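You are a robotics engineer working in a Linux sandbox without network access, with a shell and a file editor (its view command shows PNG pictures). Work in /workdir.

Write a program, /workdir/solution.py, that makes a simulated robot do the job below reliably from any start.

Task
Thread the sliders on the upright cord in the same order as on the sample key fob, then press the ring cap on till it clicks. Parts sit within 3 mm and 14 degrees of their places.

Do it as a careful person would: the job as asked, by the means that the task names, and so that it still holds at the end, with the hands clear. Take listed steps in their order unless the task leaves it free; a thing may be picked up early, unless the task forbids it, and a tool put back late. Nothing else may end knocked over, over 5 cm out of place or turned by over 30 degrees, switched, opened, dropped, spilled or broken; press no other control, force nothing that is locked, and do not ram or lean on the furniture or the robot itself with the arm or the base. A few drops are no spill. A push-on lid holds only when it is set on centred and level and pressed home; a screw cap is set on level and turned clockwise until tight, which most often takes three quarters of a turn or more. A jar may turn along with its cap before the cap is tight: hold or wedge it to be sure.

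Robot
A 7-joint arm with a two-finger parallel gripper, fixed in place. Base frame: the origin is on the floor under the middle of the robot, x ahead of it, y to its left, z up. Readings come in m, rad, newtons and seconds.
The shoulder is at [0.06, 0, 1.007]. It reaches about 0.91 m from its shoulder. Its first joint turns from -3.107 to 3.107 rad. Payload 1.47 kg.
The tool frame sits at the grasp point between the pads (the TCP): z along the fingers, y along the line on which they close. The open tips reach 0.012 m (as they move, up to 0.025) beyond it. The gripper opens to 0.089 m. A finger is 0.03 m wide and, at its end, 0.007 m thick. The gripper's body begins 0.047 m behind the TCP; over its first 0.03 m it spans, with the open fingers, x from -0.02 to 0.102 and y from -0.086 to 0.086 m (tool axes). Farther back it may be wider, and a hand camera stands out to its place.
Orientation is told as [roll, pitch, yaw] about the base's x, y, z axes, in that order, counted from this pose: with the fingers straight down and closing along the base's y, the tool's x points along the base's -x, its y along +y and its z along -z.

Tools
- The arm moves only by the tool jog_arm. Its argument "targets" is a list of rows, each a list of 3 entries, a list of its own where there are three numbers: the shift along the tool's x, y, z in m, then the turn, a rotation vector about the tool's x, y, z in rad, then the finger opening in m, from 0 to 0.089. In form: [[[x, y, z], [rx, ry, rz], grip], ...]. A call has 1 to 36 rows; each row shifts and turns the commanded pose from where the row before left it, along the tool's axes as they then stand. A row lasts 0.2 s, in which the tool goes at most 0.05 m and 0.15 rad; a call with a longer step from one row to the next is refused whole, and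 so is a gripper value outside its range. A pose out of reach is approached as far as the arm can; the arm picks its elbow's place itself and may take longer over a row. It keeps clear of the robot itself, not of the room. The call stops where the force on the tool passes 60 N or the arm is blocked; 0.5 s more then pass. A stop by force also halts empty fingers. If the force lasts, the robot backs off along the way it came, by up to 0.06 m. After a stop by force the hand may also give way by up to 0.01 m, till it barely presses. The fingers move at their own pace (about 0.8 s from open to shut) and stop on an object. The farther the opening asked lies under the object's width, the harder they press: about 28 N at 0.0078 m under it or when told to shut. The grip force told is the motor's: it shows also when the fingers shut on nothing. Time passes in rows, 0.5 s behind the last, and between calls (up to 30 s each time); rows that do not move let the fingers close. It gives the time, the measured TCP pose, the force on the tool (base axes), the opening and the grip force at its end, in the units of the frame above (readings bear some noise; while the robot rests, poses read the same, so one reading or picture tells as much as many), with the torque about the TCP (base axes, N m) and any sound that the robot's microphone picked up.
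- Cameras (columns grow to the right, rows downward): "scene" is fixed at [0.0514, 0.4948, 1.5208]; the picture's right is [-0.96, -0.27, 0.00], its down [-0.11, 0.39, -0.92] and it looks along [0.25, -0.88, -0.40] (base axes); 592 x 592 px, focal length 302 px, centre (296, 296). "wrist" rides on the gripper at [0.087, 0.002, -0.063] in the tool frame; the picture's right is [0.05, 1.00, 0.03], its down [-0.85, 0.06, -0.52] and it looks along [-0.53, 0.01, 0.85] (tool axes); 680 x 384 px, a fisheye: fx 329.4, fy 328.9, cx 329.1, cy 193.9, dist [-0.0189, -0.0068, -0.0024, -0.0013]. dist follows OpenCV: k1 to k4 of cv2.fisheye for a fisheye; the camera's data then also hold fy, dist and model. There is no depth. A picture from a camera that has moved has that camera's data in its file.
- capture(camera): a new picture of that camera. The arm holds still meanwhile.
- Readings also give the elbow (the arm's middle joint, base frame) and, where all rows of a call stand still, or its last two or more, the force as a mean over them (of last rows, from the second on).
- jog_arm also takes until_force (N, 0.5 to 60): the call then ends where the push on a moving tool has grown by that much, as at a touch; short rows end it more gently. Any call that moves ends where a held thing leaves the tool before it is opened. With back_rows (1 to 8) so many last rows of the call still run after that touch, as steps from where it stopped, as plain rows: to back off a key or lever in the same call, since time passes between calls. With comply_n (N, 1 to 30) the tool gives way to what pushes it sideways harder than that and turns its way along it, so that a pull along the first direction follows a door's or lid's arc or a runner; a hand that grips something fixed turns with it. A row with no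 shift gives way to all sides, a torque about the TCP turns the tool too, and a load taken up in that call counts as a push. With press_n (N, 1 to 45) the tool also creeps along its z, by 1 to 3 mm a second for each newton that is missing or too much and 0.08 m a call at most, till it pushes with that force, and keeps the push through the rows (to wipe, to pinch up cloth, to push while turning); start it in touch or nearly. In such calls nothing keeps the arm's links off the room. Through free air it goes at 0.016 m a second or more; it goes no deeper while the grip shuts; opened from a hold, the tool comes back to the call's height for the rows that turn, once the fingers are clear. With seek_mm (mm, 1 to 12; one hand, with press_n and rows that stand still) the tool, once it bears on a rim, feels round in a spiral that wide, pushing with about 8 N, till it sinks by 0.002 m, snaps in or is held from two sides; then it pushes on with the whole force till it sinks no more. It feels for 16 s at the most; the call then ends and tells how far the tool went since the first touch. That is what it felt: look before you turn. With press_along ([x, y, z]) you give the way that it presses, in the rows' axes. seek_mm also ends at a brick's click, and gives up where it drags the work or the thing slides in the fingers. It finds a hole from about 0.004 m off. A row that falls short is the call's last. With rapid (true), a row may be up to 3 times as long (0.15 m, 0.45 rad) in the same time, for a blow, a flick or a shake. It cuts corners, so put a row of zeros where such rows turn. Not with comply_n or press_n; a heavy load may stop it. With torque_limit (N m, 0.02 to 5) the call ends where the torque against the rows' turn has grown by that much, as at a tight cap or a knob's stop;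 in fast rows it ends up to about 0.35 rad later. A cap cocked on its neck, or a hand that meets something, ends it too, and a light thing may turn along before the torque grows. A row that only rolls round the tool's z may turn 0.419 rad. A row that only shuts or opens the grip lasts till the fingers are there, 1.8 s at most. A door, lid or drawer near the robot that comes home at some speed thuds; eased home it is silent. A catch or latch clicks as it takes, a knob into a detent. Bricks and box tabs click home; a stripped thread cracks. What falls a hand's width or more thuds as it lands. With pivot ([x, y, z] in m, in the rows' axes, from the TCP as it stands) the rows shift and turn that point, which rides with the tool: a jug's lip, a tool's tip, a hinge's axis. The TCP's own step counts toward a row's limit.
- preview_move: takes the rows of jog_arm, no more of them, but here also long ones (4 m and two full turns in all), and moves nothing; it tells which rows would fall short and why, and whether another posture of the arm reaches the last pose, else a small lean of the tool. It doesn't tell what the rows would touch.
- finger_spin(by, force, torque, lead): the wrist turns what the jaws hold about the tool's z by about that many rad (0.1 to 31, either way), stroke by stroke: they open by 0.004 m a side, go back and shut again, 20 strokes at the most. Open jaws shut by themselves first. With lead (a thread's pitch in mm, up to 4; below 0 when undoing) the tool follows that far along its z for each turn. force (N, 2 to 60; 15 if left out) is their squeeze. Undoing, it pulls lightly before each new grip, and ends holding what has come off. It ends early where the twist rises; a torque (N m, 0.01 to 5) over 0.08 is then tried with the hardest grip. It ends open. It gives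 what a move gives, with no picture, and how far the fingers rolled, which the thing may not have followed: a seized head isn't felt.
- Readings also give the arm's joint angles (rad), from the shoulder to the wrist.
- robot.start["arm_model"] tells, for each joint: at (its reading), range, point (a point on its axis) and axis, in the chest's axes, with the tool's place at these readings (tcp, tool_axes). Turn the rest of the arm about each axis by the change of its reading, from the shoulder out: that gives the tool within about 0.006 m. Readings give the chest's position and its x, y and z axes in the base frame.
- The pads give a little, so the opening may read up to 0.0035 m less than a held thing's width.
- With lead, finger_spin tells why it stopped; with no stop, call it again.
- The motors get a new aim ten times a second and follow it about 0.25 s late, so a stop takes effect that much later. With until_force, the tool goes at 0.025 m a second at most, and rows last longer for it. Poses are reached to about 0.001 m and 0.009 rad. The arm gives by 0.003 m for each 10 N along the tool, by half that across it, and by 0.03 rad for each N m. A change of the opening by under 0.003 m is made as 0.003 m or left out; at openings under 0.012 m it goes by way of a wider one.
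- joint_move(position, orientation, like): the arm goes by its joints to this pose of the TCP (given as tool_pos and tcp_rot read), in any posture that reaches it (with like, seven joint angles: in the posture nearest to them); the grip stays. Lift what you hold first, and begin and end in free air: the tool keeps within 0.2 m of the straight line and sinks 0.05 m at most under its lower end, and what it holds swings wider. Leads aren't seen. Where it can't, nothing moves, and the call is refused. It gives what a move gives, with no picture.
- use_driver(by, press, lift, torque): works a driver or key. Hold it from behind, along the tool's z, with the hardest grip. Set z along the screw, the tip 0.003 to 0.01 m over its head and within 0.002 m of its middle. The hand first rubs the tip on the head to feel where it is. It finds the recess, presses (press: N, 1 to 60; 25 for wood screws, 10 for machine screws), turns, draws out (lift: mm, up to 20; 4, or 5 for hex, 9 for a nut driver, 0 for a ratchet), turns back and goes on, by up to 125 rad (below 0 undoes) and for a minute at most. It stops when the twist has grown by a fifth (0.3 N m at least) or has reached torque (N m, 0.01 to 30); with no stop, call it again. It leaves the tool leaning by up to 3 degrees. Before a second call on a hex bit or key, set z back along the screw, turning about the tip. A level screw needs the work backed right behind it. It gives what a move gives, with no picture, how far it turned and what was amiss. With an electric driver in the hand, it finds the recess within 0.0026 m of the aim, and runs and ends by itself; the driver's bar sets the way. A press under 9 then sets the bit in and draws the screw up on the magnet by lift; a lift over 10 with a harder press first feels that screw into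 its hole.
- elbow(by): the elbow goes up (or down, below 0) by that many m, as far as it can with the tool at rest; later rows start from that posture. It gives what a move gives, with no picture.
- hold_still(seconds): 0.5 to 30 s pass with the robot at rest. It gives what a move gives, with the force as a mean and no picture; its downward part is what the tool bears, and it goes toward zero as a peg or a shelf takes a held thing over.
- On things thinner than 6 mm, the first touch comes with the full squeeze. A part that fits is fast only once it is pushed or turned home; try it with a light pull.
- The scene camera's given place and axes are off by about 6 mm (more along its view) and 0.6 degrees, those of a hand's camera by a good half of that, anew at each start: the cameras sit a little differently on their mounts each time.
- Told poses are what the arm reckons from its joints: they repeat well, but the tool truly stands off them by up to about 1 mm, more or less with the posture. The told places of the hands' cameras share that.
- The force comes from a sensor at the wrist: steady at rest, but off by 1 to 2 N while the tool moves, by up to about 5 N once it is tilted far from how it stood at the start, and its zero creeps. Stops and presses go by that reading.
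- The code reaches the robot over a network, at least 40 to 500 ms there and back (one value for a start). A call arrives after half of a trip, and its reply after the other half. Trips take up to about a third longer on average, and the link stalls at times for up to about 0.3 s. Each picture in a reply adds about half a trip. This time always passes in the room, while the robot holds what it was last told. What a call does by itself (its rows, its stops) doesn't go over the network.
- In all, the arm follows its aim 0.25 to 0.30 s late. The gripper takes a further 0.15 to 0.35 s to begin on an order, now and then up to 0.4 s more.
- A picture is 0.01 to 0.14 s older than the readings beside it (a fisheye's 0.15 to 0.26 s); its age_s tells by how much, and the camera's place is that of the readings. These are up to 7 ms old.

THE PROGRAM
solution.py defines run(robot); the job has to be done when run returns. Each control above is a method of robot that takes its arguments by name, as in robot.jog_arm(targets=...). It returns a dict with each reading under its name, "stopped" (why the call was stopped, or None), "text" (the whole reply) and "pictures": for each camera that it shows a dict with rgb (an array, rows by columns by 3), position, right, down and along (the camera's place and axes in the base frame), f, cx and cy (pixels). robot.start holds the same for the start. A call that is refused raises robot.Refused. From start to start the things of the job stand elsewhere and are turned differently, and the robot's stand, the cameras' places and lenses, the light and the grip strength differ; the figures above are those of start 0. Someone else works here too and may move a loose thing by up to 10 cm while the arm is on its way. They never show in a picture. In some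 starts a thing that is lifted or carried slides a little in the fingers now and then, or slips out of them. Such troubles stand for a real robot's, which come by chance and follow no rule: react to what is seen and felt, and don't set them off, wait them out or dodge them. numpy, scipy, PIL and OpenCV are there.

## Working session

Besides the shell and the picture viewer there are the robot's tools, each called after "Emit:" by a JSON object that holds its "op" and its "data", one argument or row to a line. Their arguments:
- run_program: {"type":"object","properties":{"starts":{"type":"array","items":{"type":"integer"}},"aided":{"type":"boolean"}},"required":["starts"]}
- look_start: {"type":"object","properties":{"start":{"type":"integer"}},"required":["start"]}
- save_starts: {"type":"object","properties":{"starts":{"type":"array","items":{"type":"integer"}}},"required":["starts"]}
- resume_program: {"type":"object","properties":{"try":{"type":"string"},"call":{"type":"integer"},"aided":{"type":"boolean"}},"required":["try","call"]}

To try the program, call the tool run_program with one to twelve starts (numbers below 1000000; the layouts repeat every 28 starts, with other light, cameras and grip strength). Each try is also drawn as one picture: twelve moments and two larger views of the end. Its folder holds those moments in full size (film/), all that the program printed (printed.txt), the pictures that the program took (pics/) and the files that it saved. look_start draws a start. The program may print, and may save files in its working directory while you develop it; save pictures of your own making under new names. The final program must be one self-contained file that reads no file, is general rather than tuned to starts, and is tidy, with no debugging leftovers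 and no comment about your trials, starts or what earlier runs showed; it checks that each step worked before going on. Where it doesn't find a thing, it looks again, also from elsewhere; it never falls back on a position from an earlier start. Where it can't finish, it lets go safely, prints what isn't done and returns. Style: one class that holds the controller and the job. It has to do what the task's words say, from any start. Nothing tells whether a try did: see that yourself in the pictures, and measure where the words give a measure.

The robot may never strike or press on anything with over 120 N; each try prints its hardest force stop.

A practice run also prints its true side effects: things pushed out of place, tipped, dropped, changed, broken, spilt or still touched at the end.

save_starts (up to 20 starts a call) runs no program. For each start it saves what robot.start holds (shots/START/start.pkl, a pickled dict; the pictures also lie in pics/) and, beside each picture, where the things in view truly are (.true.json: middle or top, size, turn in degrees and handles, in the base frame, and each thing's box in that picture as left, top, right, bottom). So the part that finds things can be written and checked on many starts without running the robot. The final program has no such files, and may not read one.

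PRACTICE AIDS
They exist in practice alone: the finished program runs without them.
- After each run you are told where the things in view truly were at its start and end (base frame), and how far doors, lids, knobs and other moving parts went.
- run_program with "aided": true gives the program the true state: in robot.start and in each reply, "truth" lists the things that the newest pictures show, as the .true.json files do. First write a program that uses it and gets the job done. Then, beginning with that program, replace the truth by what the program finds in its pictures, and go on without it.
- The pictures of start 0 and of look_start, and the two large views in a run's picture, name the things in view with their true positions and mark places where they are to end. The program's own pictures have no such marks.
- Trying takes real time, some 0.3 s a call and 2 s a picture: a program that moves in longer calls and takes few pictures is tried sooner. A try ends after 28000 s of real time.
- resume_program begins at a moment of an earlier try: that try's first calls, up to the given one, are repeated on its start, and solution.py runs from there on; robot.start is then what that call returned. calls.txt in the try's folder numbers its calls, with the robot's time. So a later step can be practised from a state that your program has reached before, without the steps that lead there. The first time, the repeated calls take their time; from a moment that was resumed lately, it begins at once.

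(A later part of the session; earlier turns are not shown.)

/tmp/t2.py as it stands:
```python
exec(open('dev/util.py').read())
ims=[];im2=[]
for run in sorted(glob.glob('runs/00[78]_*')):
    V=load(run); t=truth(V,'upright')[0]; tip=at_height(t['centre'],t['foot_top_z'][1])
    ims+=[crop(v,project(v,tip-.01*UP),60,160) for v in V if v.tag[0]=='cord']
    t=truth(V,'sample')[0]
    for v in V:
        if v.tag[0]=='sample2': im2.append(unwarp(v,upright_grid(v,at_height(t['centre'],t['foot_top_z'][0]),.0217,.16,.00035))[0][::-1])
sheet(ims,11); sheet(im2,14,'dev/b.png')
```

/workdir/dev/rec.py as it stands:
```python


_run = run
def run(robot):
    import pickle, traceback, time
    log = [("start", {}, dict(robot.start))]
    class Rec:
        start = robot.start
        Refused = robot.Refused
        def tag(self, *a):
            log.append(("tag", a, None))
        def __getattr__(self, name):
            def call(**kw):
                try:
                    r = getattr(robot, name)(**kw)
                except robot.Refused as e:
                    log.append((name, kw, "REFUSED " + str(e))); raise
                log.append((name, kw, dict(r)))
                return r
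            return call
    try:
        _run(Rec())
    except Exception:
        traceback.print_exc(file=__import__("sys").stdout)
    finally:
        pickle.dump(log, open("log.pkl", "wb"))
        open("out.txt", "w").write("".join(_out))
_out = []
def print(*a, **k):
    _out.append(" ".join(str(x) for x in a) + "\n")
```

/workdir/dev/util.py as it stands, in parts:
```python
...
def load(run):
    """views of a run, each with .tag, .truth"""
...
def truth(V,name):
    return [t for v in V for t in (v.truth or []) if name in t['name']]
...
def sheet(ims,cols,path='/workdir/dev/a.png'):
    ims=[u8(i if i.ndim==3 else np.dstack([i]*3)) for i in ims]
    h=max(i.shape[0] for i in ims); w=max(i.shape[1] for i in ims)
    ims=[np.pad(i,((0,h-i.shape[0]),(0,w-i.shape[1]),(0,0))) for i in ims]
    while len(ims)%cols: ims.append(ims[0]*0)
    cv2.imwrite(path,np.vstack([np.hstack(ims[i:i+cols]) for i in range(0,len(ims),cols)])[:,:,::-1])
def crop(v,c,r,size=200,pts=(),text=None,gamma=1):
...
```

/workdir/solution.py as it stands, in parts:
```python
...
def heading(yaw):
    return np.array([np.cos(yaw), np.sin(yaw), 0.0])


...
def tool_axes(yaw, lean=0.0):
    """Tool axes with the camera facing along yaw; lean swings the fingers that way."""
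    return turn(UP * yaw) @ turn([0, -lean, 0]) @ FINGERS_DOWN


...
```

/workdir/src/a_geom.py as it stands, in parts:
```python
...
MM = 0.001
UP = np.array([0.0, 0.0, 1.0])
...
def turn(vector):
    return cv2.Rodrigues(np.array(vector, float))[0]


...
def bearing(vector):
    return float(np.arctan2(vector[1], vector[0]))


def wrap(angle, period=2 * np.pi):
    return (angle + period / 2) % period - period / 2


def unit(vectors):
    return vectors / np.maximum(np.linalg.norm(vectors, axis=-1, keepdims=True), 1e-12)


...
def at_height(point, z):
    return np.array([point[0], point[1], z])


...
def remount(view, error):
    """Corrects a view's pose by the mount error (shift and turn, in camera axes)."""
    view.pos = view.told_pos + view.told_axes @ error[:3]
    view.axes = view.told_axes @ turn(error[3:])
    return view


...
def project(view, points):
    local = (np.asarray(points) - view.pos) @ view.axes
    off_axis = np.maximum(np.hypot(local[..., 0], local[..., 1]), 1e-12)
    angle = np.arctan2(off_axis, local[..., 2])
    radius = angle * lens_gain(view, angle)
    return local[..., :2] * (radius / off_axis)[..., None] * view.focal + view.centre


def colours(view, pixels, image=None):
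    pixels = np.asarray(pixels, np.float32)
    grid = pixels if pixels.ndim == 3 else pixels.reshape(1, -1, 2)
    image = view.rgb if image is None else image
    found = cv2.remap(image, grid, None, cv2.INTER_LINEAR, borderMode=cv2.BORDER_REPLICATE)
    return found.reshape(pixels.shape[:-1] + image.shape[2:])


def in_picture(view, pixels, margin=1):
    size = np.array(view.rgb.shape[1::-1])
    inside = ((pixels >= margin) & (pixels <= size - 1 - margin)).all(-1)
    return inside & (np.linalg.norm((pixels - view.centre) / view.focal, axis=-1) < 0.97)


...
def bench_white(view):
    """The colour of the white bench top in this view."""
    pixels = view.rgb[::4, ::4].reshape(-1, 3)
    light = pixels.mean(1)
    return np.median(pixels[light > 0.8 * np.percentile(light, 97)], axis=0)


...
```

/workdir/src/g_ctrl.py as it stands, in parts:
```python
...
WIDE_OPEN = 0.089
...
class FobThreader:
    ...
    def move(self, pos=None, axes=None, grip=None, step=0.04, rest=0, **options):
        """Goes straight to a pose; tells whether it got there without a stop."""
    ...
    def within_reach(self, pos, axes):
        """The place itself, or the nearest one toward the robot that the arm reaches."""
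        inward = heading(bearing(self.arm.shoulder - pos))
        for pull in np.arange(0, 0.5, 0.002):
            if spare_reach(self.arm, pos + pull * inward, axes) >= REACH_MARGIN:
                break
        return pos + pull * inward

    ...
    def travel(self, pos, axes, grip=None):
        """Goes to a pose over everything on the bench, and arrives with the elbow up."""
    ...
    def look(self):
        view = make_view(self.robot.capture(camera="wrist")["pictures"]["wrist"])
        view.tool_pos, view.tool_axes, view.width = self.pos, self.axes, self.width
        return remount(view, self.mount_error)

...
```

View /workdir/dev/a.png

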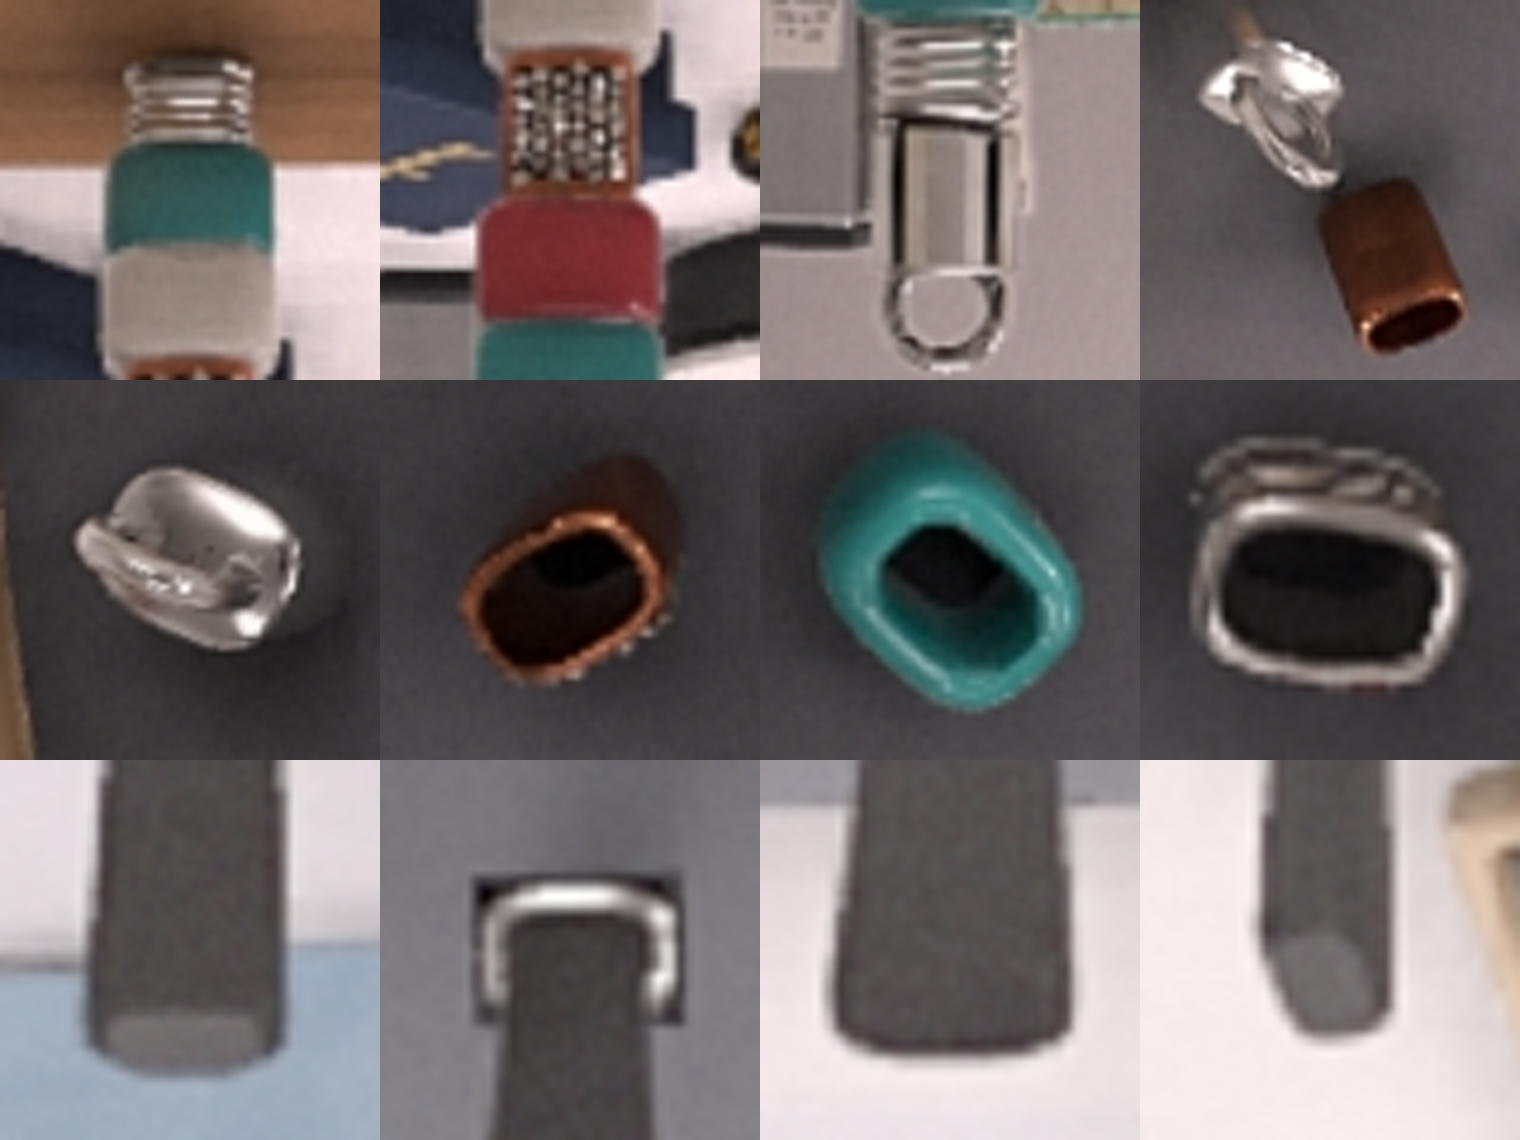

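View /workdir/dev/b.png

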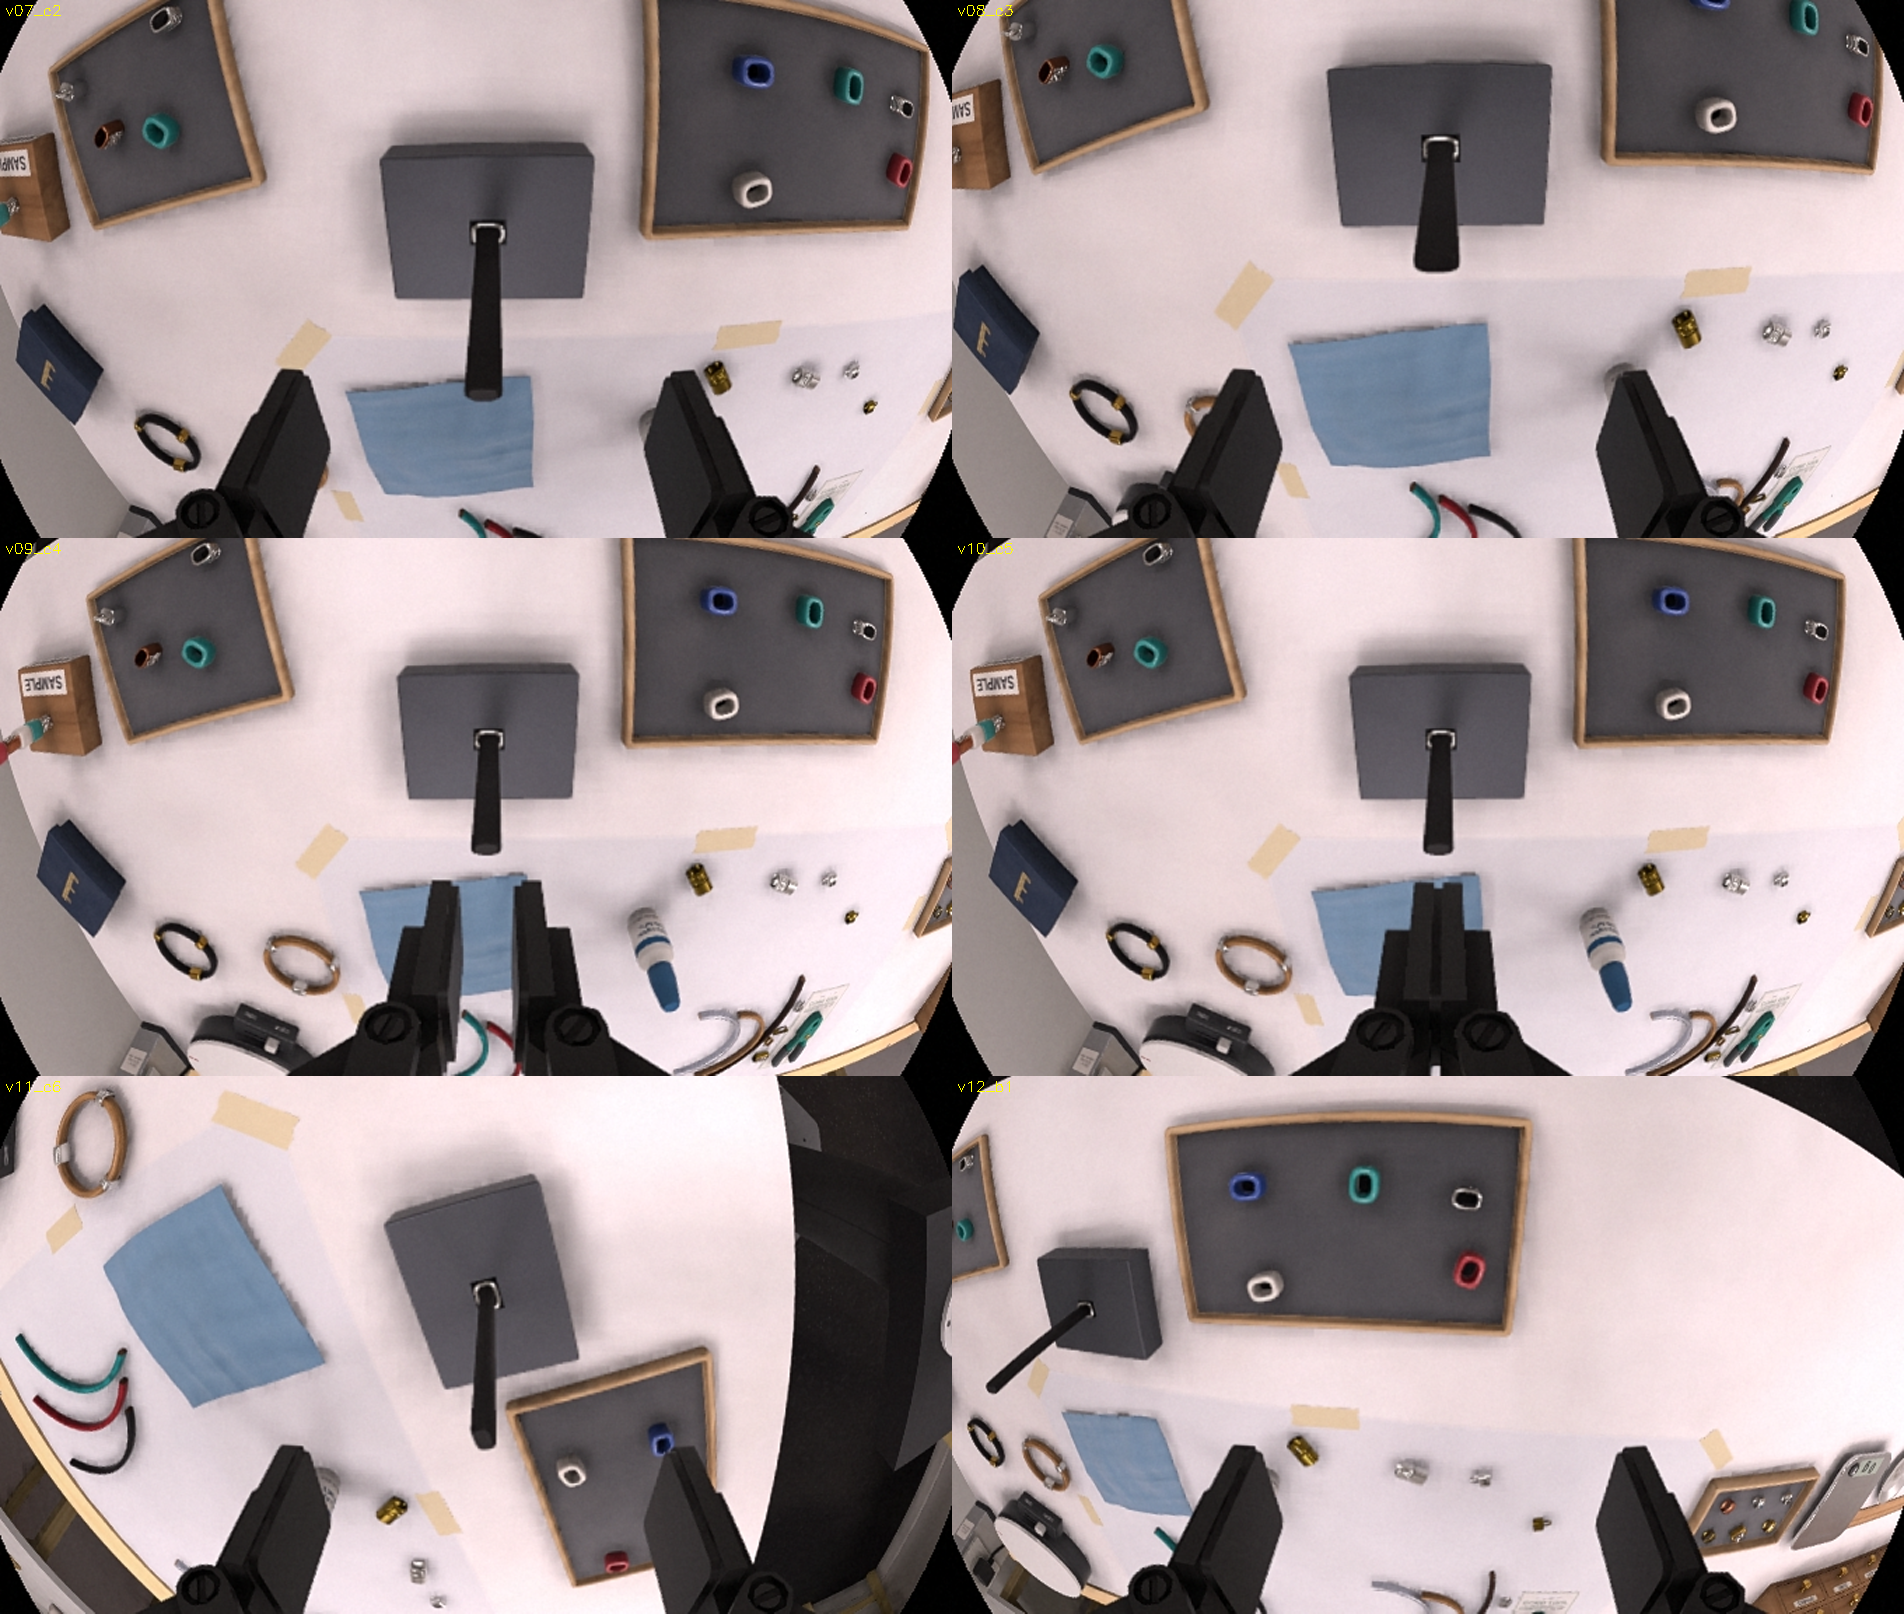

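```bash
cd /workdir; cat > /tmp/t3.py <<'E'
exec(open('dev/util.py').read())
ims=[]
for run in ['runs/008_start15','runs/008_start18','runs/008_start62']:
    V=load(run); ims+=[cv2.resize(v.rgb,None,fx=.75,fy=.75,interpolation=cv2.INTER_AREA) for v in V[1:3]]
    print(open(run+'/out.txt').read().split('\n')[4])
sheet(ims,2)
E
rm dev/a.png dev/b.png; python3 /tmp/t3.py
```

```text
tra 0.667,0.002 190x125 83.7 | tra 0.668,0.001 188x124 83.7
tra 0.604,-0.430 146x125 87.1 | sta 0.615,-0.275 118x98 90.0 | tra 0.566,-0.068 183x125 57.4 | tra 0.603,-0.431 145x125 87.0 | sta 0.615,-0.274 108x90 90.0 | tra 0.565,-0.069 184x125 57.5 | sta? 0.314,0.021 110x52 53.1
sta? 0.675,-0.087 115x101 137.5 | tra 0.699,0.187 142x105 123.7 | sta? 0.244,0.147 80x73 169.4 | sta? -0.010,0.216 92x74 166.0 | sta 0.574,0.321 113x84 135.0 | tra 0.382,0.408 205x110 153.4 | sam 0.734,0.133 126x49 32.6 | sam 0.664,0.240 126x53 33.7 | tra 0.697,0.188 140x103 123.7 | sta? 0.222,0.172 82x80 180.0 | sta? -0.041,0.203 96x66 180.0 | sta 0.573,0.321 116x86 135.0 | tra 0.382,0.408 203x110 153.4 | sam? 0.732,0.132 128x52 26.6 | sam 0.662,0.241 127x55 32.6
```

View /workdir/dev/a.png

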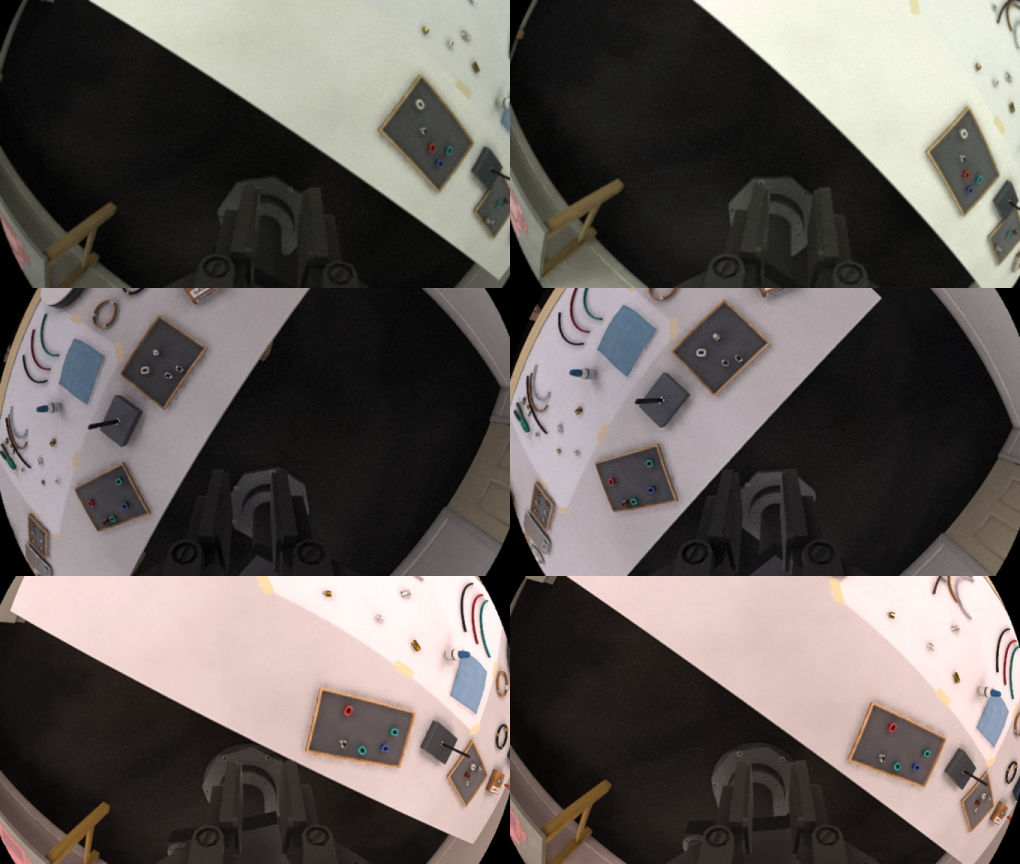

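```bash
cd /workdir; sed -i "s#sorted(glob.glob('runs/00\[78\]_\*'))#['runs/007_start5','runs/007_start22','runs/008_start8','runs/008_start25']#; s/sheet(im2,14/sheet(im2,8/; s/60,160/60,130/" /tmp/t2.py; python3 /tmp/t2.py
```

```text
(no output)
```

View /workdir/dev/a.png

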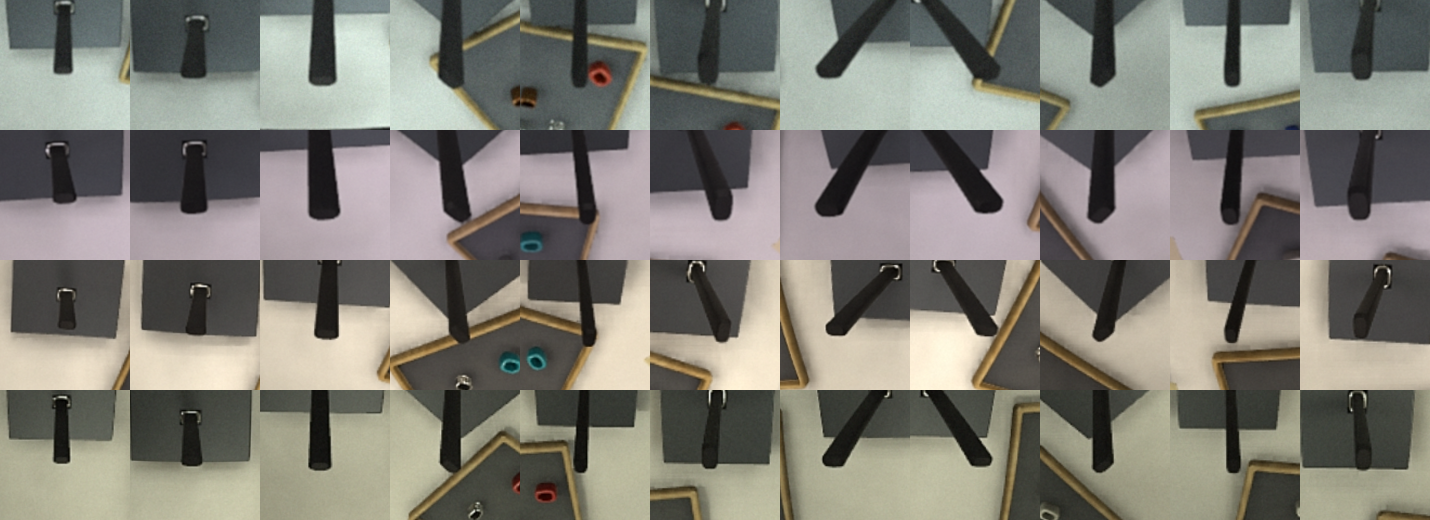

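View /workdir/dev/b.png

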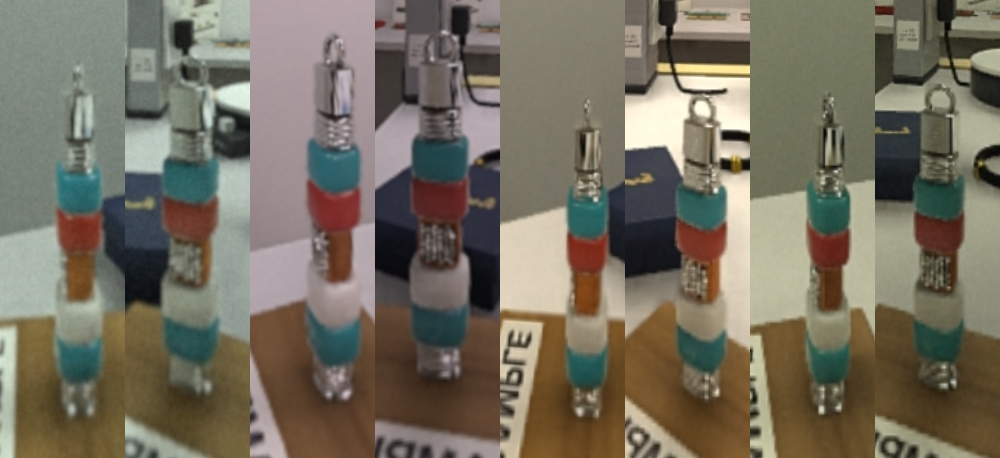

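```bash
cd /workdir; cat > src/c_cord.py <<'E'

# ---------------------------------------------------------------- outlines, and the cord

CORD_HEIGHT = 0.122
CORD_SECTION = np.array([10.0, 6.0]) * MM


def loop(length, width, z, power=3.3, count=32):
    """A rounded oblong in the part's frame: x along its length, z along its hole."""
    angles = (np.arange(count) + 0.5) * 2 * np.pi / count
    circle = np.stack([np.cos(angles), np.sin(angles)], -1)
    radius = (np.abs(circle) ** power).sum(1, keepdims=True) ** (-1 / power)
    return np.c_[circle * radius * [length / 2, width / 2], np.full(count, z)]


def cord_solid(length):
    """The cord's end, with its origin in the middle of the tip."""
    return np.vstack([loop(*(CORD_SECTION - 1.5 * MM), 0), loop(*CORD_SECTION, -1.5 * MM),
                      loop(*CORD_SECTION, -length)])


def placed(thing, points):
    return thing.pos + thing.scale * points @ thing.axes.T


def nudged(thing, shift=(0, 0, 0), swing=(0, 0, 0), growth=0.0):
    return Record(**{**vars(thing), "pos": thing.pos + shift, "axes": turn(swing) @ thing.axes,
                     "scale": thing.scale + growth})


def outline(view, thing, solid, spacing=2.0):
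    """Points (thing's frame) along a convex solid's outline, and their outward picture normals."""
    rays = placed(thing, solid) - view.pos
    sight = unit(rays.mean(0))
    right = unit(np.cross(view.axes[:, 1], sight))
    flat = rays @ np.array([right, np.cross(sight, right)]).T / (rays @ sight)[:, None] * view.focal
    order = cv2.convexHull(flat.astype(np.float32), returnPoints=False)[:, 0]
    order = np.r_[order, order[0]]
    arc = np.r_[0, np.cumsum(np.linalg.norm(np.diff(flat[order], axis=0), axis=1))]
    marks = np.arange(0, arc[-1], spacing)
    before, points, after = (np.stack([np.interp((marks + d) % arc[-1], arc, c)
                                       for c in solid[order].T], -1) for d in (-1, 0, 1))
    tangent = unit(project(view, placed(thing, after)) - project(view, placed(thing, before)))
    return points, np.c_[tangent[:, 1], -tangent[:, 0]]


def cord_outline(view, cord, length):
    points, normals = outline(view, cord, cord_solid(length + MM), 1.0)
    keep = (points[:, 2] > -length) & ((points[:, 2] > -0.008) | (np.arange(len(points)) % 3 == 0))
    return points[keep], normals[keep]


def spot_cord(view, cord, length, radius):
    """The pixel at which the cord's tip shows near its expected place, and a 0..1 certainty."""
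    points, normals = cord_outline(view, cord, length)
    pixels = project(view, placed(cord, points))
    light = cv2.GaussianBlur(view.rgb.mean(2), (0, 0), 0.8) / bench_white(view).mean()
    size = (2 * radius + 1,) * 2
    votes = []
    for pixel, normal in zip(pixels, normals):
        core, inside, outside = (cv2.getRectSubPix(light, size, tuple(pixel + d * normal))
                                 for d in (-4.0, -1.8, 1.8))
        inside = np.maximum(core, inside)
        votes.append(np.clip((outside - inside) / (outside + inside + 0.05) / 0.25, 0, 1)
                     * np.clip((0.42 - core) / 0.14, 0, 1))
    votes, end = np.array(votes), points[:, 2] > -0.002
    score = (votes[end].mean(0) + votes.mean(0)) / 2
    _, best, _, where = cv2.minMaxLoc(cv2.GaussianBlur(score, (0, 0), 0.7))
    return project(view, cord.pos) + where - radius, best


def cord_edges(view, cord, length, search):
    """Outline points of the cord with the normals and pixels of the dark edges found at them."""
    points, normals = cord_outline(view, cord, length)
    pixels = project(view, placed(cord, points))
    steps = np.arange(-search - 2, search + 2.01, 0.1)
    light = colours(view, pixels[:, None] + steps[:, None] * normals[:, None]).mean(2)
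    rise = ndimage.gaussian_filter1d(light, 6, axis=1, order=1) * 10
    contrast = rise / (light + 10)
    peak = (rise > np.roll(rise, 1, 1)) & (rise >= np.roll(rise, -1, 1)) & (np.abs(steps) <= search)
    best = np.argmax(contrast * peak, axis=1)
    good = ((contrast * peak).max(1) > 0.1) & in_picture(view, pixels, 4)
    return points[good], normals[good], (pixels + steps[best, None] * normals)[good]


def edge_misses(view, thing, edges):
    points, normals, pixels = edges
    return ((project(view, placed(thing, points)) - pixels) * normals).sum(1)


def fit_cord(views, cord, length, leeway, mount_error, calibrate=False, radius=40):
    """Fits the cord, and with calibrate also the camera's mount, to the views that show it.

    leeway: how far the cord's place (3), turn (3) and scale may differ from those given.
    Returns the cord and the mount error; the cord is None if it wasn't found.
    """
    spots = [(view, *spot_cord(view, cord, length, radius)) for view in views]
    spots = [(view, pixel) for view, pixel, certainty in spots if certainty > 0.5]
    if 2 * len(spots) <= len(views):
        return None, mount_error
    views = [view for view, _ in spots]
    spread = np.r_[leeway, np.repeat([0.004, 0.008], 3) * calibrate, 0.2]

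    def apply(x):
        x = x * spread
        for view in views:
            remount(view, mount_error + x[7:13])
        return nudged(cord, x[:3], x[3:6], x[6]), x[13]

    def tip_misses(x):
        trial = apply(x)[0]
        return np.concatenate([project(view, trial.pos) - pixel for view, pixel in spots] + [x / 2])

    def outline_misses(x):
        trial, halo = apply(x)
        return np.concatenate([edge_misses(v, trial, e) + halo for v, e in zip(views, edges)] + [x / 2])

    x = least_squares(tip_misses, np.zeros(14), loss="soft_l1", max_nfev=40).x
    for search in (3.5, 2.0, 1.5):
        trial = apply(x)[0]
        edges = [cord_edges(view, trial, length, search) for view in views]
        fit = least_squares(outline_misses, x, loss="soft_l1", f_scale=0.3, max_nfev=12)
        x = fit.x
    found = apply(x)[0]
    found.halo = x[13] * spread[13]  #DBG
    found.miss = np.median(np.abs(fit.fun[:-14])) if len(fit.fun) > 14 else np.inf
    agree = [spot_cord(view, found, length, 1)[1] > 0.45 for view in views]
    sound = found.miss < 0.5 and np.mean(agree) > 0.7
    return found if sound else None, mount_error + (x * spread)[7:13]

E
cat > /tmp/t4.py <<'E'
exec(open('dev/util.py').read())
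np.set_printoptions(precision=2,suppress=True,linewidth=200)
ims=[];S=[]
for run in ['runs/007_start5','runs/007_start22','runs/008_start8','runs/008_start25']:
    V=load(run); t=truth(V,'upright')[0]; tip=at_height(t['centre'],t['foot_top_z'][1])
    W=[v for v in V if v.tag[0]=='cord']; _,st,yaw,z=W[0].tag
    c=Record(pos=at_height(st.pos,z+.122),axes=turn(UP*(yaw+np.pi/2)),scale=1.)
    print(np.array([spot_cord(v,c,.03,60)[1] for v in W]))
    t0=time.time(); c,m=fit_cord(W,c,.05,[.02]*3+[.02,.02,.1,.08],np.zeros(6),True,60)
    print(run,'t',time.time()-t0,(c.pos-tip)*1e3,np.degrees(c.axes[:2,2]),wrap(np.degrees(bearing(c.axes[:,0]))-t['yaw'],180),c.scale,t['size'][2]/c.scale,c.miss,c.halo,m*1e3)
    print(np.array([np.sqrt(np.mean((edge_misses(v,c,cord_edges(v,c,.05,1.5))+c.halo)**2)) for v in W]))
    S.append((W,c,m))
    ims+=[crop(v,project(v,c.pos),22,200,[project(v,placed(c,cord_outline(v,c,.05)[0]))],gamma=.6) for v in W[1:7]]
sheet(ims[:12],6)
# shape fit
import itertools
def solid(p,L): return np.vstack([loop(.010-p[1]*MM,p[0]*MM-p[2]*MM,0,p[5]),loop(.010,p[0]*MM,-p[3]*MM,p[4]),loop(.010,p[0]*MM,-L,p[4])])
from scipy.optimize import minimize
E=[[cord_edges(v,c,.02,1.5) for v in W] for W,c,m in S]
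def res(p):
    out=[]
    for k,((W,c,m),Es) in enumerate(zip(S,E)):
        q=p[6+3*k:9+3*k]; c2=nudged(c,UP*q[0]*MM,growth=q[1]*.01)
        for v,e in zip(W,Es):
            h=cv2.convexHull(project(v,placed(c2,solid(p,.025))).astype(np.float32)-np.float32(project(v,c.pos)))
            out+=[cv2.pointPolygonTest(h,tuple(map(float,x-project(v,c.pos))),True)+q[2] for x in e[2]]
    return np.array(out)
p0=np.r_[6,1.5,1.5,1.5,3.3,3.3,np.zeros(12)]
f=least_squares(lambda x:res(x-10),p0+10,loss='soft_l1',f_scale=.3,diff_step=2e-3); print(f.x-10,np.std(res(p0)),np.std(f.fun))
E
python3 /tmp/t4.py
```

```text
[1.   0.99 1.   0.99 0.97 0.88 0.99 0.95 1.   1.   0.95]
runs/007_start5 t 0.42039012908935547 [-0.54 -0.62 -0.07] [ 0.03 -0.14] 0.14532157272748236 0.9987811609865473 0.11914521884098975 0.19468270933310428 -0.21880786362221222 [ 0.62  2.14  5.38 -2.76  4.55 -6.06]
[0.22 0.88 0.23 0.3  0.54 0.41 0.3  0.31 0.28 0.23 0.29]
[0.98 1.   1.   1.   1.   0.96 1.   1.   1.   1.   0.97]
runs/007_start22 t 0.400254487991333 [ 0.34  0.09 -0.69] [-0.07 -0.13] 0.6199633542727128 1.0263099667336115 0.1208211982922167 0.19496124472129645 0.0848483674967499 [ 0.26 -0.39  6.8  -1.4   2.18  4.22]
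[0.3  0.26 0.27 0.28 0.29 0.29 0.31 0.24 0.26 0.28 0.2 ]
[0.74 0.78 0.7  0.81 0.94 0.73 0.82 0.78 0.86 0.92 0.78]
runs/008_start8 t 0.39275383949279785 [ 0.33 -0.43  0.39] [-0.15 -0.04] 0.204304620251051 0.9254817084339638 0.11561546708584657 0.21022429166016166 -0.19531708627144173 [-0.31  1.74  3.85  0.21 -1.85  3.68]
[0.25 0.54 0.36 0.28 0.4  0.26 0.29 0.24 0.22 0.4  0.45]
[0.94 0.84 0.84 0.88 0.92 0.76 0.86 0.85 0.88 0.94 0.77]
runs/008_start25 t 0.3952972888946533 [-0.25  0.27 -1.51] [ 0.17 -0.13] 0.6206162121896597 0.9161000152325354 0.11898264183778266 0.26214742449886097 0.01109317799876363 [ 0.61  1.51  4.32 -0.95  4.88  1.2 ]
[0.3  0.19 1.02 0.52 0.23 0.26 0.3  0.54 0.39 0.3  0.4 ]
[ 6.02  2.16  1.39  1.51  3.35  3.08  0.15  1.78 -0.45  0.11  0.68 -0.01  0.06  0.73 -0.29  0.11  1.1  -0.1 ] 0.38497996270316515 0.3402049801463559
```

View /workdir/dev/a.png

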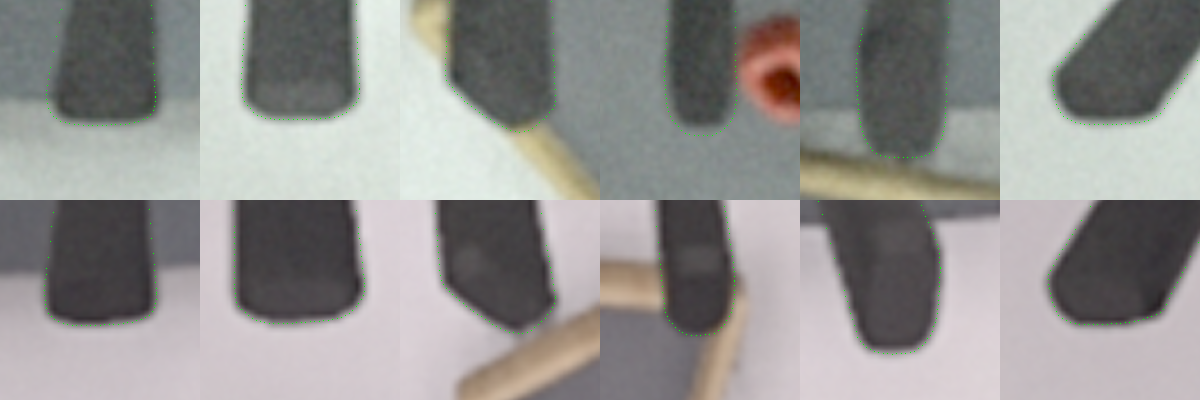

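```bash
cd /workdir; sed -i 's/loop(\*(CORD_SECTION - 1.5 \* MM), 0)/loop(*CORD_SECTION * 0.78, 0)/' src/c_cord.py; sed -i '/print("jm"/d' src/g_ctrl.py
cat > /tmp/job.py <<'E'
    def st(self, s):
        r = self.reply
        print('  ', s, np.round(self.pos * 1e3, 1), np.round((self.pos - self.aim_pos) * 1e3, 1), self.force, r['gripper_width'], r['finger_force'], r['stopped'], {k: v for k, v in r.items() if k not in self.K})
    def job(self):
        self.K = set(self.robot.start) | {"joints allow a turn about the tool's z of", 'mean force'}
        T = self.robot.start['truth']
        t = [t for t in T if 'upright' in t['name']][0]
        tip = at_height(t['centre'], t['foot_top_z'][1]); self.safe_z = tip[2] + 0.085
        yaw = np.radians(t['yaw'] - 90)
        self.robot.tag('cord')
        self.travel(tip + 0.085 * UP, tool_axes(yaw), grip=WIDE_OPEN); W = [self.look()]
        for dy, lean, off in [(0, -.5, (0, 0, .03)), (0, 0, (0, 0, .025)), (.8, 0, (0, 0, .025)), (np.pi / 2, 0, (0, 0, .025)), (np.pi / 2, 0, (.045, 0, .025)),
                              (0, 0, (.03, .05, .03)), (0, 0, (.03, -.05, .03)), (-.8, 0, (0, 0, .025)), (-np.pi / 2, 0, (0, 0, .025)), (-np.pi / 2, 0, (.045, 0, .025))]:
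            axes = tool_axes(yaw + dy, lean)
            self.move(self.within_reach(tip + turn(UP * (yaw + dy)) @ np.array(off), axes), axes, rest=2); W.append(self.look())
        c, self.mount_error = fit_cord(W, Record(pos=tip, axes=turn(UP * (yaw + np.pi / 2)), scale=1.), .05, [.02] * 3 + [.02, .02, .1, .08], np.zeros(6), True, 60)
        self.robot.tag('cal', c, self.mount_error); print(c, self.mount_error)
        yaw = bearing(c.axes[:, 0]) - np.pi / 2
        seat = 0.094 * c.scale
        for name, wide, lean, off in [('silver', 0, 0, (0, 0)), ('teal', 1, -.25, (0, 0)), ('white', 0, 0, (.001, 0)), ('copper', 0, 0, (0, 0)), ('red', 0, 0, (0, .001)), ('teal', 0, 0, (.002, 0)), ('silver', 1, -.25, (0, 0)), ('ring', 0, 0, (0, 0))]:
            t = [t for t in T if t['name'].startswith(name)][0]; T.remove(t)
            foot = at_height(t['centre'], t['foot_top_z'][0]); print(name, wide, lean, off, t['size'])
            y = np.radians(t['yaw']) + wide * np.pi / 2
            pref = bearing(tip - foot); y = pref + wrap(y - pref, np.pi)
            axes = tool_axes(y, lean); w = t['size'][1 - wide]
            x = -0.005 * (lean < 0)
            hold = np.array([x, 0, 0.025 + (0.0015 + (0.015 + x) * abs(np.sin(lean))) / np.cos(lean)])
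            self.robot.tag('part', t, wide, lean)
            a0 = tool_axes(y, -.3)
            self.travel(foot + 0.16 * UP - a0 @ self.eye, a0, grip=w + 0.008); self.look()
            self.move(foot - axes @ hold + 0.035 * UP + 0.03 * heading(y), axes, rest=2); self.look()
            self.move(foot - axes @ hold + 0.03 * UP)
            self.move(foot - axes @ hold, until_force=5, step=.004); self.st('down'); self.look()
            self.move(grip=0); self.st('shut'); self.look()
            hold = (foot - self.pos) @ self.axes * [1, 0, 1]
            self.move(self.aim_pos + 0.03 * UP); self.look()
            axes = tool_axes(yaw + (1 - wide) * np.pi / 2, lean)
            P = c.pos - axes @ hold + c.axes[:, :2] @ off
            self.travel(P + 0.01 * UP + 0.035 * heading(yaw + (1 - wide) * np.pi / 2), axes); v = self.look()
            c2, _ = fit_cord([v], c, .008, [.002, .002, .0001, 0, 0, 0, 0], self.mount_error, radius=10)
            print('   cord now', c2 and np.round((c2.pos - c.pos) * 1e3, 2))
            self.move(P + 0.01 * UP)
            self.move(P + 0.001 * UP, step=.003); self.st('over'); self.look()
            print('   off', np.round((self.pos + self.axes @ hold - c.pos) @ c.axes * 1e3, 2))
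            ok = self.move(P - 0.005 * UP, step=.001, until_force=6); self.st('in'); self.look()
            if not ok and name != 'ring':
                self.move(P + 0.004 * UP); P = c.pos - axes @ hold; self.move(P + 0.004 * UP); self.st('again')
                ok = self.move(P - 0.005 * UP, step=.001, until_force=6); self.st('in')
            if name == 'ring':
                for i in range(10):
                    self.move(self.aim_pos - 0.0015 * UP, step=.001); self.st('press'); self.look()
            else:
                self.move(P - min(0.05, seat - 0.003) * UP, step=.004, until_force=6); self.st('deep'); self.look()
            seat -= t['size'][2]
            self.move(grip=0.03); self.st('open')
            self.move(P + 0.01 * UP); self.look()
        axes = tool_axes(yaw + np.pi / 2, 0.5)
        self.travel(c.pos + 0.02 * UP - 0.03 * heading(yaw + np.pi / 2), axes, grip=WIDE_OPEN); self.look()


def run(robot):
    FobThreader(robot).job()
E
cat src/*.py /tmp/job.py dev/rec.py > solution.py
```

```text
(no output)
```

Emit:
{"op": "run_program", "data": {
  "starts": [5],
  "aided": true
}}

```text
start 5: the program ran to its end; ended at 150 s after 119 calls; force stops 0; side effects: fob slider3 is still touched; picture: runs/009_start5/film.png
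truly, at the start (base frame, m): silver grooved slider middle [0.564, 0.208, 0.802], turned 43.0 degrees; teal ceramic slider middle [0.647, 0.1, 0.803], turned -70.0 degrees; white ceramic slider middle [0.619, 0.19, 0.803], turned -57.0 degrees; copper crystal slider middle [0.618, -0.222, 0.805], turned -15.0 degrees; red ceramic slider middle [0.677, -0.191, 0.803], turned -53.0 degrees; teal ceramic slider middle [0.57, 0.146, 0.803], turned 46.0 degrees; silver grooved slider middle [0.642, -0.268, 0.801], turned -23.0 degrees; ring cap middle [0.608, -0.268, 0.809], turned 49.0 degrees; findings tray middle [0.636, -0.233, 0.797], turned -98.0 degrees; upright leather cord middle [0.657, -0.09, 0.86], turned -85.0 degrees; sample key fob middle [0.679, -0.428, 0.862], turned -69.0 degrees
truly, at the end (base frame, m): silver grooved slider middle [0.657, -0.09, 0.824], turned 96.0 degrees; teal ceramic slider middle [0.657, -0.089, 0.835], turned -84.0 degrees; white ceramic slider middle [0.657, -0.09, 0.848], turned -91.0 degrees; copper crystal slider middle [0.618, -0.222, 0.986], turned -15.0 degrees; red ceramic slider middle [0.677, -0.191, 0.803], turned -53.0 degrees; teal ceramic slider middle [0.571, 0.146, 0.803], turned 46.0 degrees; silver grooved slider middle [0.642, -0.268, 0.801], turned -23.0 degrees; ring cap middle [0.608, -0.268, 0.809], turned 49.0 degrees; upright leather cord middle [0.657, -0.09, 0.86], turned -85.0 degrees; findings tray middle [0.636, -0.233, 0.797], turned -98.0 degrees; sample key fob middle [0.679, -0.428, 0.862], turned -69.0 degrees; polishing cloth middle [0.838, -0.107, 0.793], its own corners [[0.763, -0.056, 0.793], [0.788, -0.176, 0.794], [0.91, -0.157, 0.793], [0.885, -0.036, 0.793]], 100% lying open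; leather bangle middle [0.841, -0.357, 0.799], turned 30.0 degrees; leather bangle middle [0.887, -0.254, 0.799], turned -92.0 degrees; glue cap middle [0.841, 0.0, 0.861], turned -51.0 degrees; glue bottle middle [0.841, 0.0, 0.832], turned -51.0 degrees
truly, parts that move: kitchen scale tare button slides from 0 (shut) to 2 (open) mm: -0 at the start, -0 to -0 on the way, -0 at the end
Traceback (most recent call last):
  File "solution.py", line 572, in run
    _run(Rec())
    ~~~~^^^^^^^
  File "solution.py", line 550, in run
    FobThreader(robot).job()
    ~~~~~~~~~~~~~~~~~~~~~~^^
  File "solution.py", line 527, in job
    self.travel(P + 0.01 * UP + 0.035 * heading(yaw + (1 - wide) * np.pi / 2), axes); v = self.look()
    ~~~~~~~~~~~^^^^^^^^^^^^^^^^^^^^^^^^^^^^^^^^^^^^^^^^^^^^^^^^^^^^^^^^^^^^^^^^^^^^^
  File "solution.py", line 473, in travel
    self.note(self.robot.joint_move(position=above.tolist(), orientation=angles.tolist(), **like))
              ~~~~~~~~~~~~~~~~~~~~~^^^^^^^^^^^^^^^^^^^^^^^^^^^^^^^^^^^^^^^^^^^^^^^^^^^^^^^^^^^^^^
  File "solution.py", line 565, in call
    r = getattr(robot, name)(**kw)
Refused: it found no way there; nothing moved
```

```bash
cd /workdir; cat runs/009*/out.txt | cut -c1-260
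```

```text
namespace(pos=array([ 0.65640862, -0.09047203,  0.91828377]), axes=array([[ 9.03209761e-02,  9.95912607e-01,  4.47270611e-04],
       [-9.95910896e-01,  9.03216593e-02, -1.86677148e-03],
       [-1.89953948e-03, -2.76833053e-04,  9.99998158e-01]]), scale=np.float64(1.0132851733958916), halo=np.float64(-0.3761475510646018), miss=np.float64(0.23150267717368872)) [ 0.0005106   0.00193087  0.00567907 -0.00214908  0.00451216 -0.00394166]
silver 0 0 (0, 0) [0.015, 0.011, 0.01]
   down [564.7 207.9 827.5] [0. 0. 0.] [-0.7  0.   0.2] 0.0191 0.0 stopped in row 8: the force on the tool changed by as much as was asked; the commanded pose now lies on the row's line, as far along as the tool got {'stopped in row 8': "the force on the tool 
   shut [564.7 208.  827.5] [0.  0.1 0. ] [-0.67 -0.02 -0.02] 0.0108 27.6 None {}
   cord now [-0.34  0.23 -0.  ]
   over [656.3 -90.3 949.5] [-0.1 -0.3 -0.3] [-0.4  0.   0. ] 0.0108 28.1 None {}
   off [ 0.33 -0.09  0.72]
   in [656.2 -90.3 943.5] [-0.2 -0.3 -0.3] [-0.4  0.   0.1] 0.0108 28.3 None {}
   deep [656.4 -89.9 897.3] [ 0.   0.1 -1.5] [-0.4  0.3 -0.3] 0.0108 28.2 None {}
   open [656.5 -89.9 897.6] [ 0.1  0.1 -1.2] [-0.52  0.37 -0.18] 0.0297 0.1 None {}
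teal 1 -0.25 (0, 0) [0.019, 0.015, 0.012]
   down [644.5  99.1 825.6] [-0.3 -0.1 -0.8] [-0.5  0.1 -0.1] 0.0268 0.1 None {}
   shut [644.8  99.3 826.2] [ 0.   0.1 -0.2] [-0.55  0.1  -0.06] 0.0191 28.3 None {}
   cord now [ 0.22 -0.07 -0.  ]
   over [654.2 -90.6 948.5] [0.1 0.1 0. ] [-0.5 -0.1 -0.1] 0.0191 27.8 None {}
   off [-0.03  0.01  1.01]
   in [654.3 -90.6 942.9] [0.2 0.1 0.4] [-0.6 -0.1 -0.1] 0.0191 27.7 None {}
   deep [654.4 -90.4 898.3] [0.3 0.3 0.8] [-0.6  0.  -0.2] 0.0191 27.6 None {}
   open [654.4 -90.5 898.7] [0.3 0.2 1.2] [-0.5  -0.2  -0.02] 0.0299 0.0 None {}
white 0 0 (0.001, 0) [0.019, 0.015, 0.012]
   down [619.8 189.1 827. ] [0. 0. 0.] [-0.3 -0.1  0.7] 0.0229 0.0 stopped in row 8: the force on the tool changed by as much as was asked; the commanded pose now lies on the row's line, as far along as the tool got {'stopped in row 8': "the force on the tool 
   shut [619.2 189.7 827.1] [-0.6  0.6  0.1] [-0.4  -0.02  0.05] 0.0152 28.6 None {}
   cord now [ 0.16  0.06 -0.  ]
   over [657.  -91.8 949. ] [ 0.5 -0.  -0.4] [-0.2  0.2 -0.3] 0.0152 27.7 None {}
   off [0.95 0.41 0.62]
   in [656.7 -91.7 942.6] [ 0.2  0.1 -0.8] [-0.6 -0.4 -0.1] 0.0152 27.9 None {}
   deep [657.  -91.6 897. ] [ 0.5  0.2 -1.4] [-0.3  0.   0.1] 0.0152 27.8 None {}
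   open [657.  -91.6 897.1] [ 0.5  0.2 -1.3] [-0.32  0.11  0.14] 0.0304 0.0 None {}
copper 0 0 (0, 0) [0.015, 0.011, 0.016]
   down [ 618.  -222.7  822.5] [ 0.  -0.7  0. ] [-0.1  0.3 -0.1] 0.0191 0.0 None {}
   shut [ 618.  -222.7  822.4] [ 0.  -0.7 -0.1] [-0.21  0.33 -0.11] 0.0108 27.7 None {}
```

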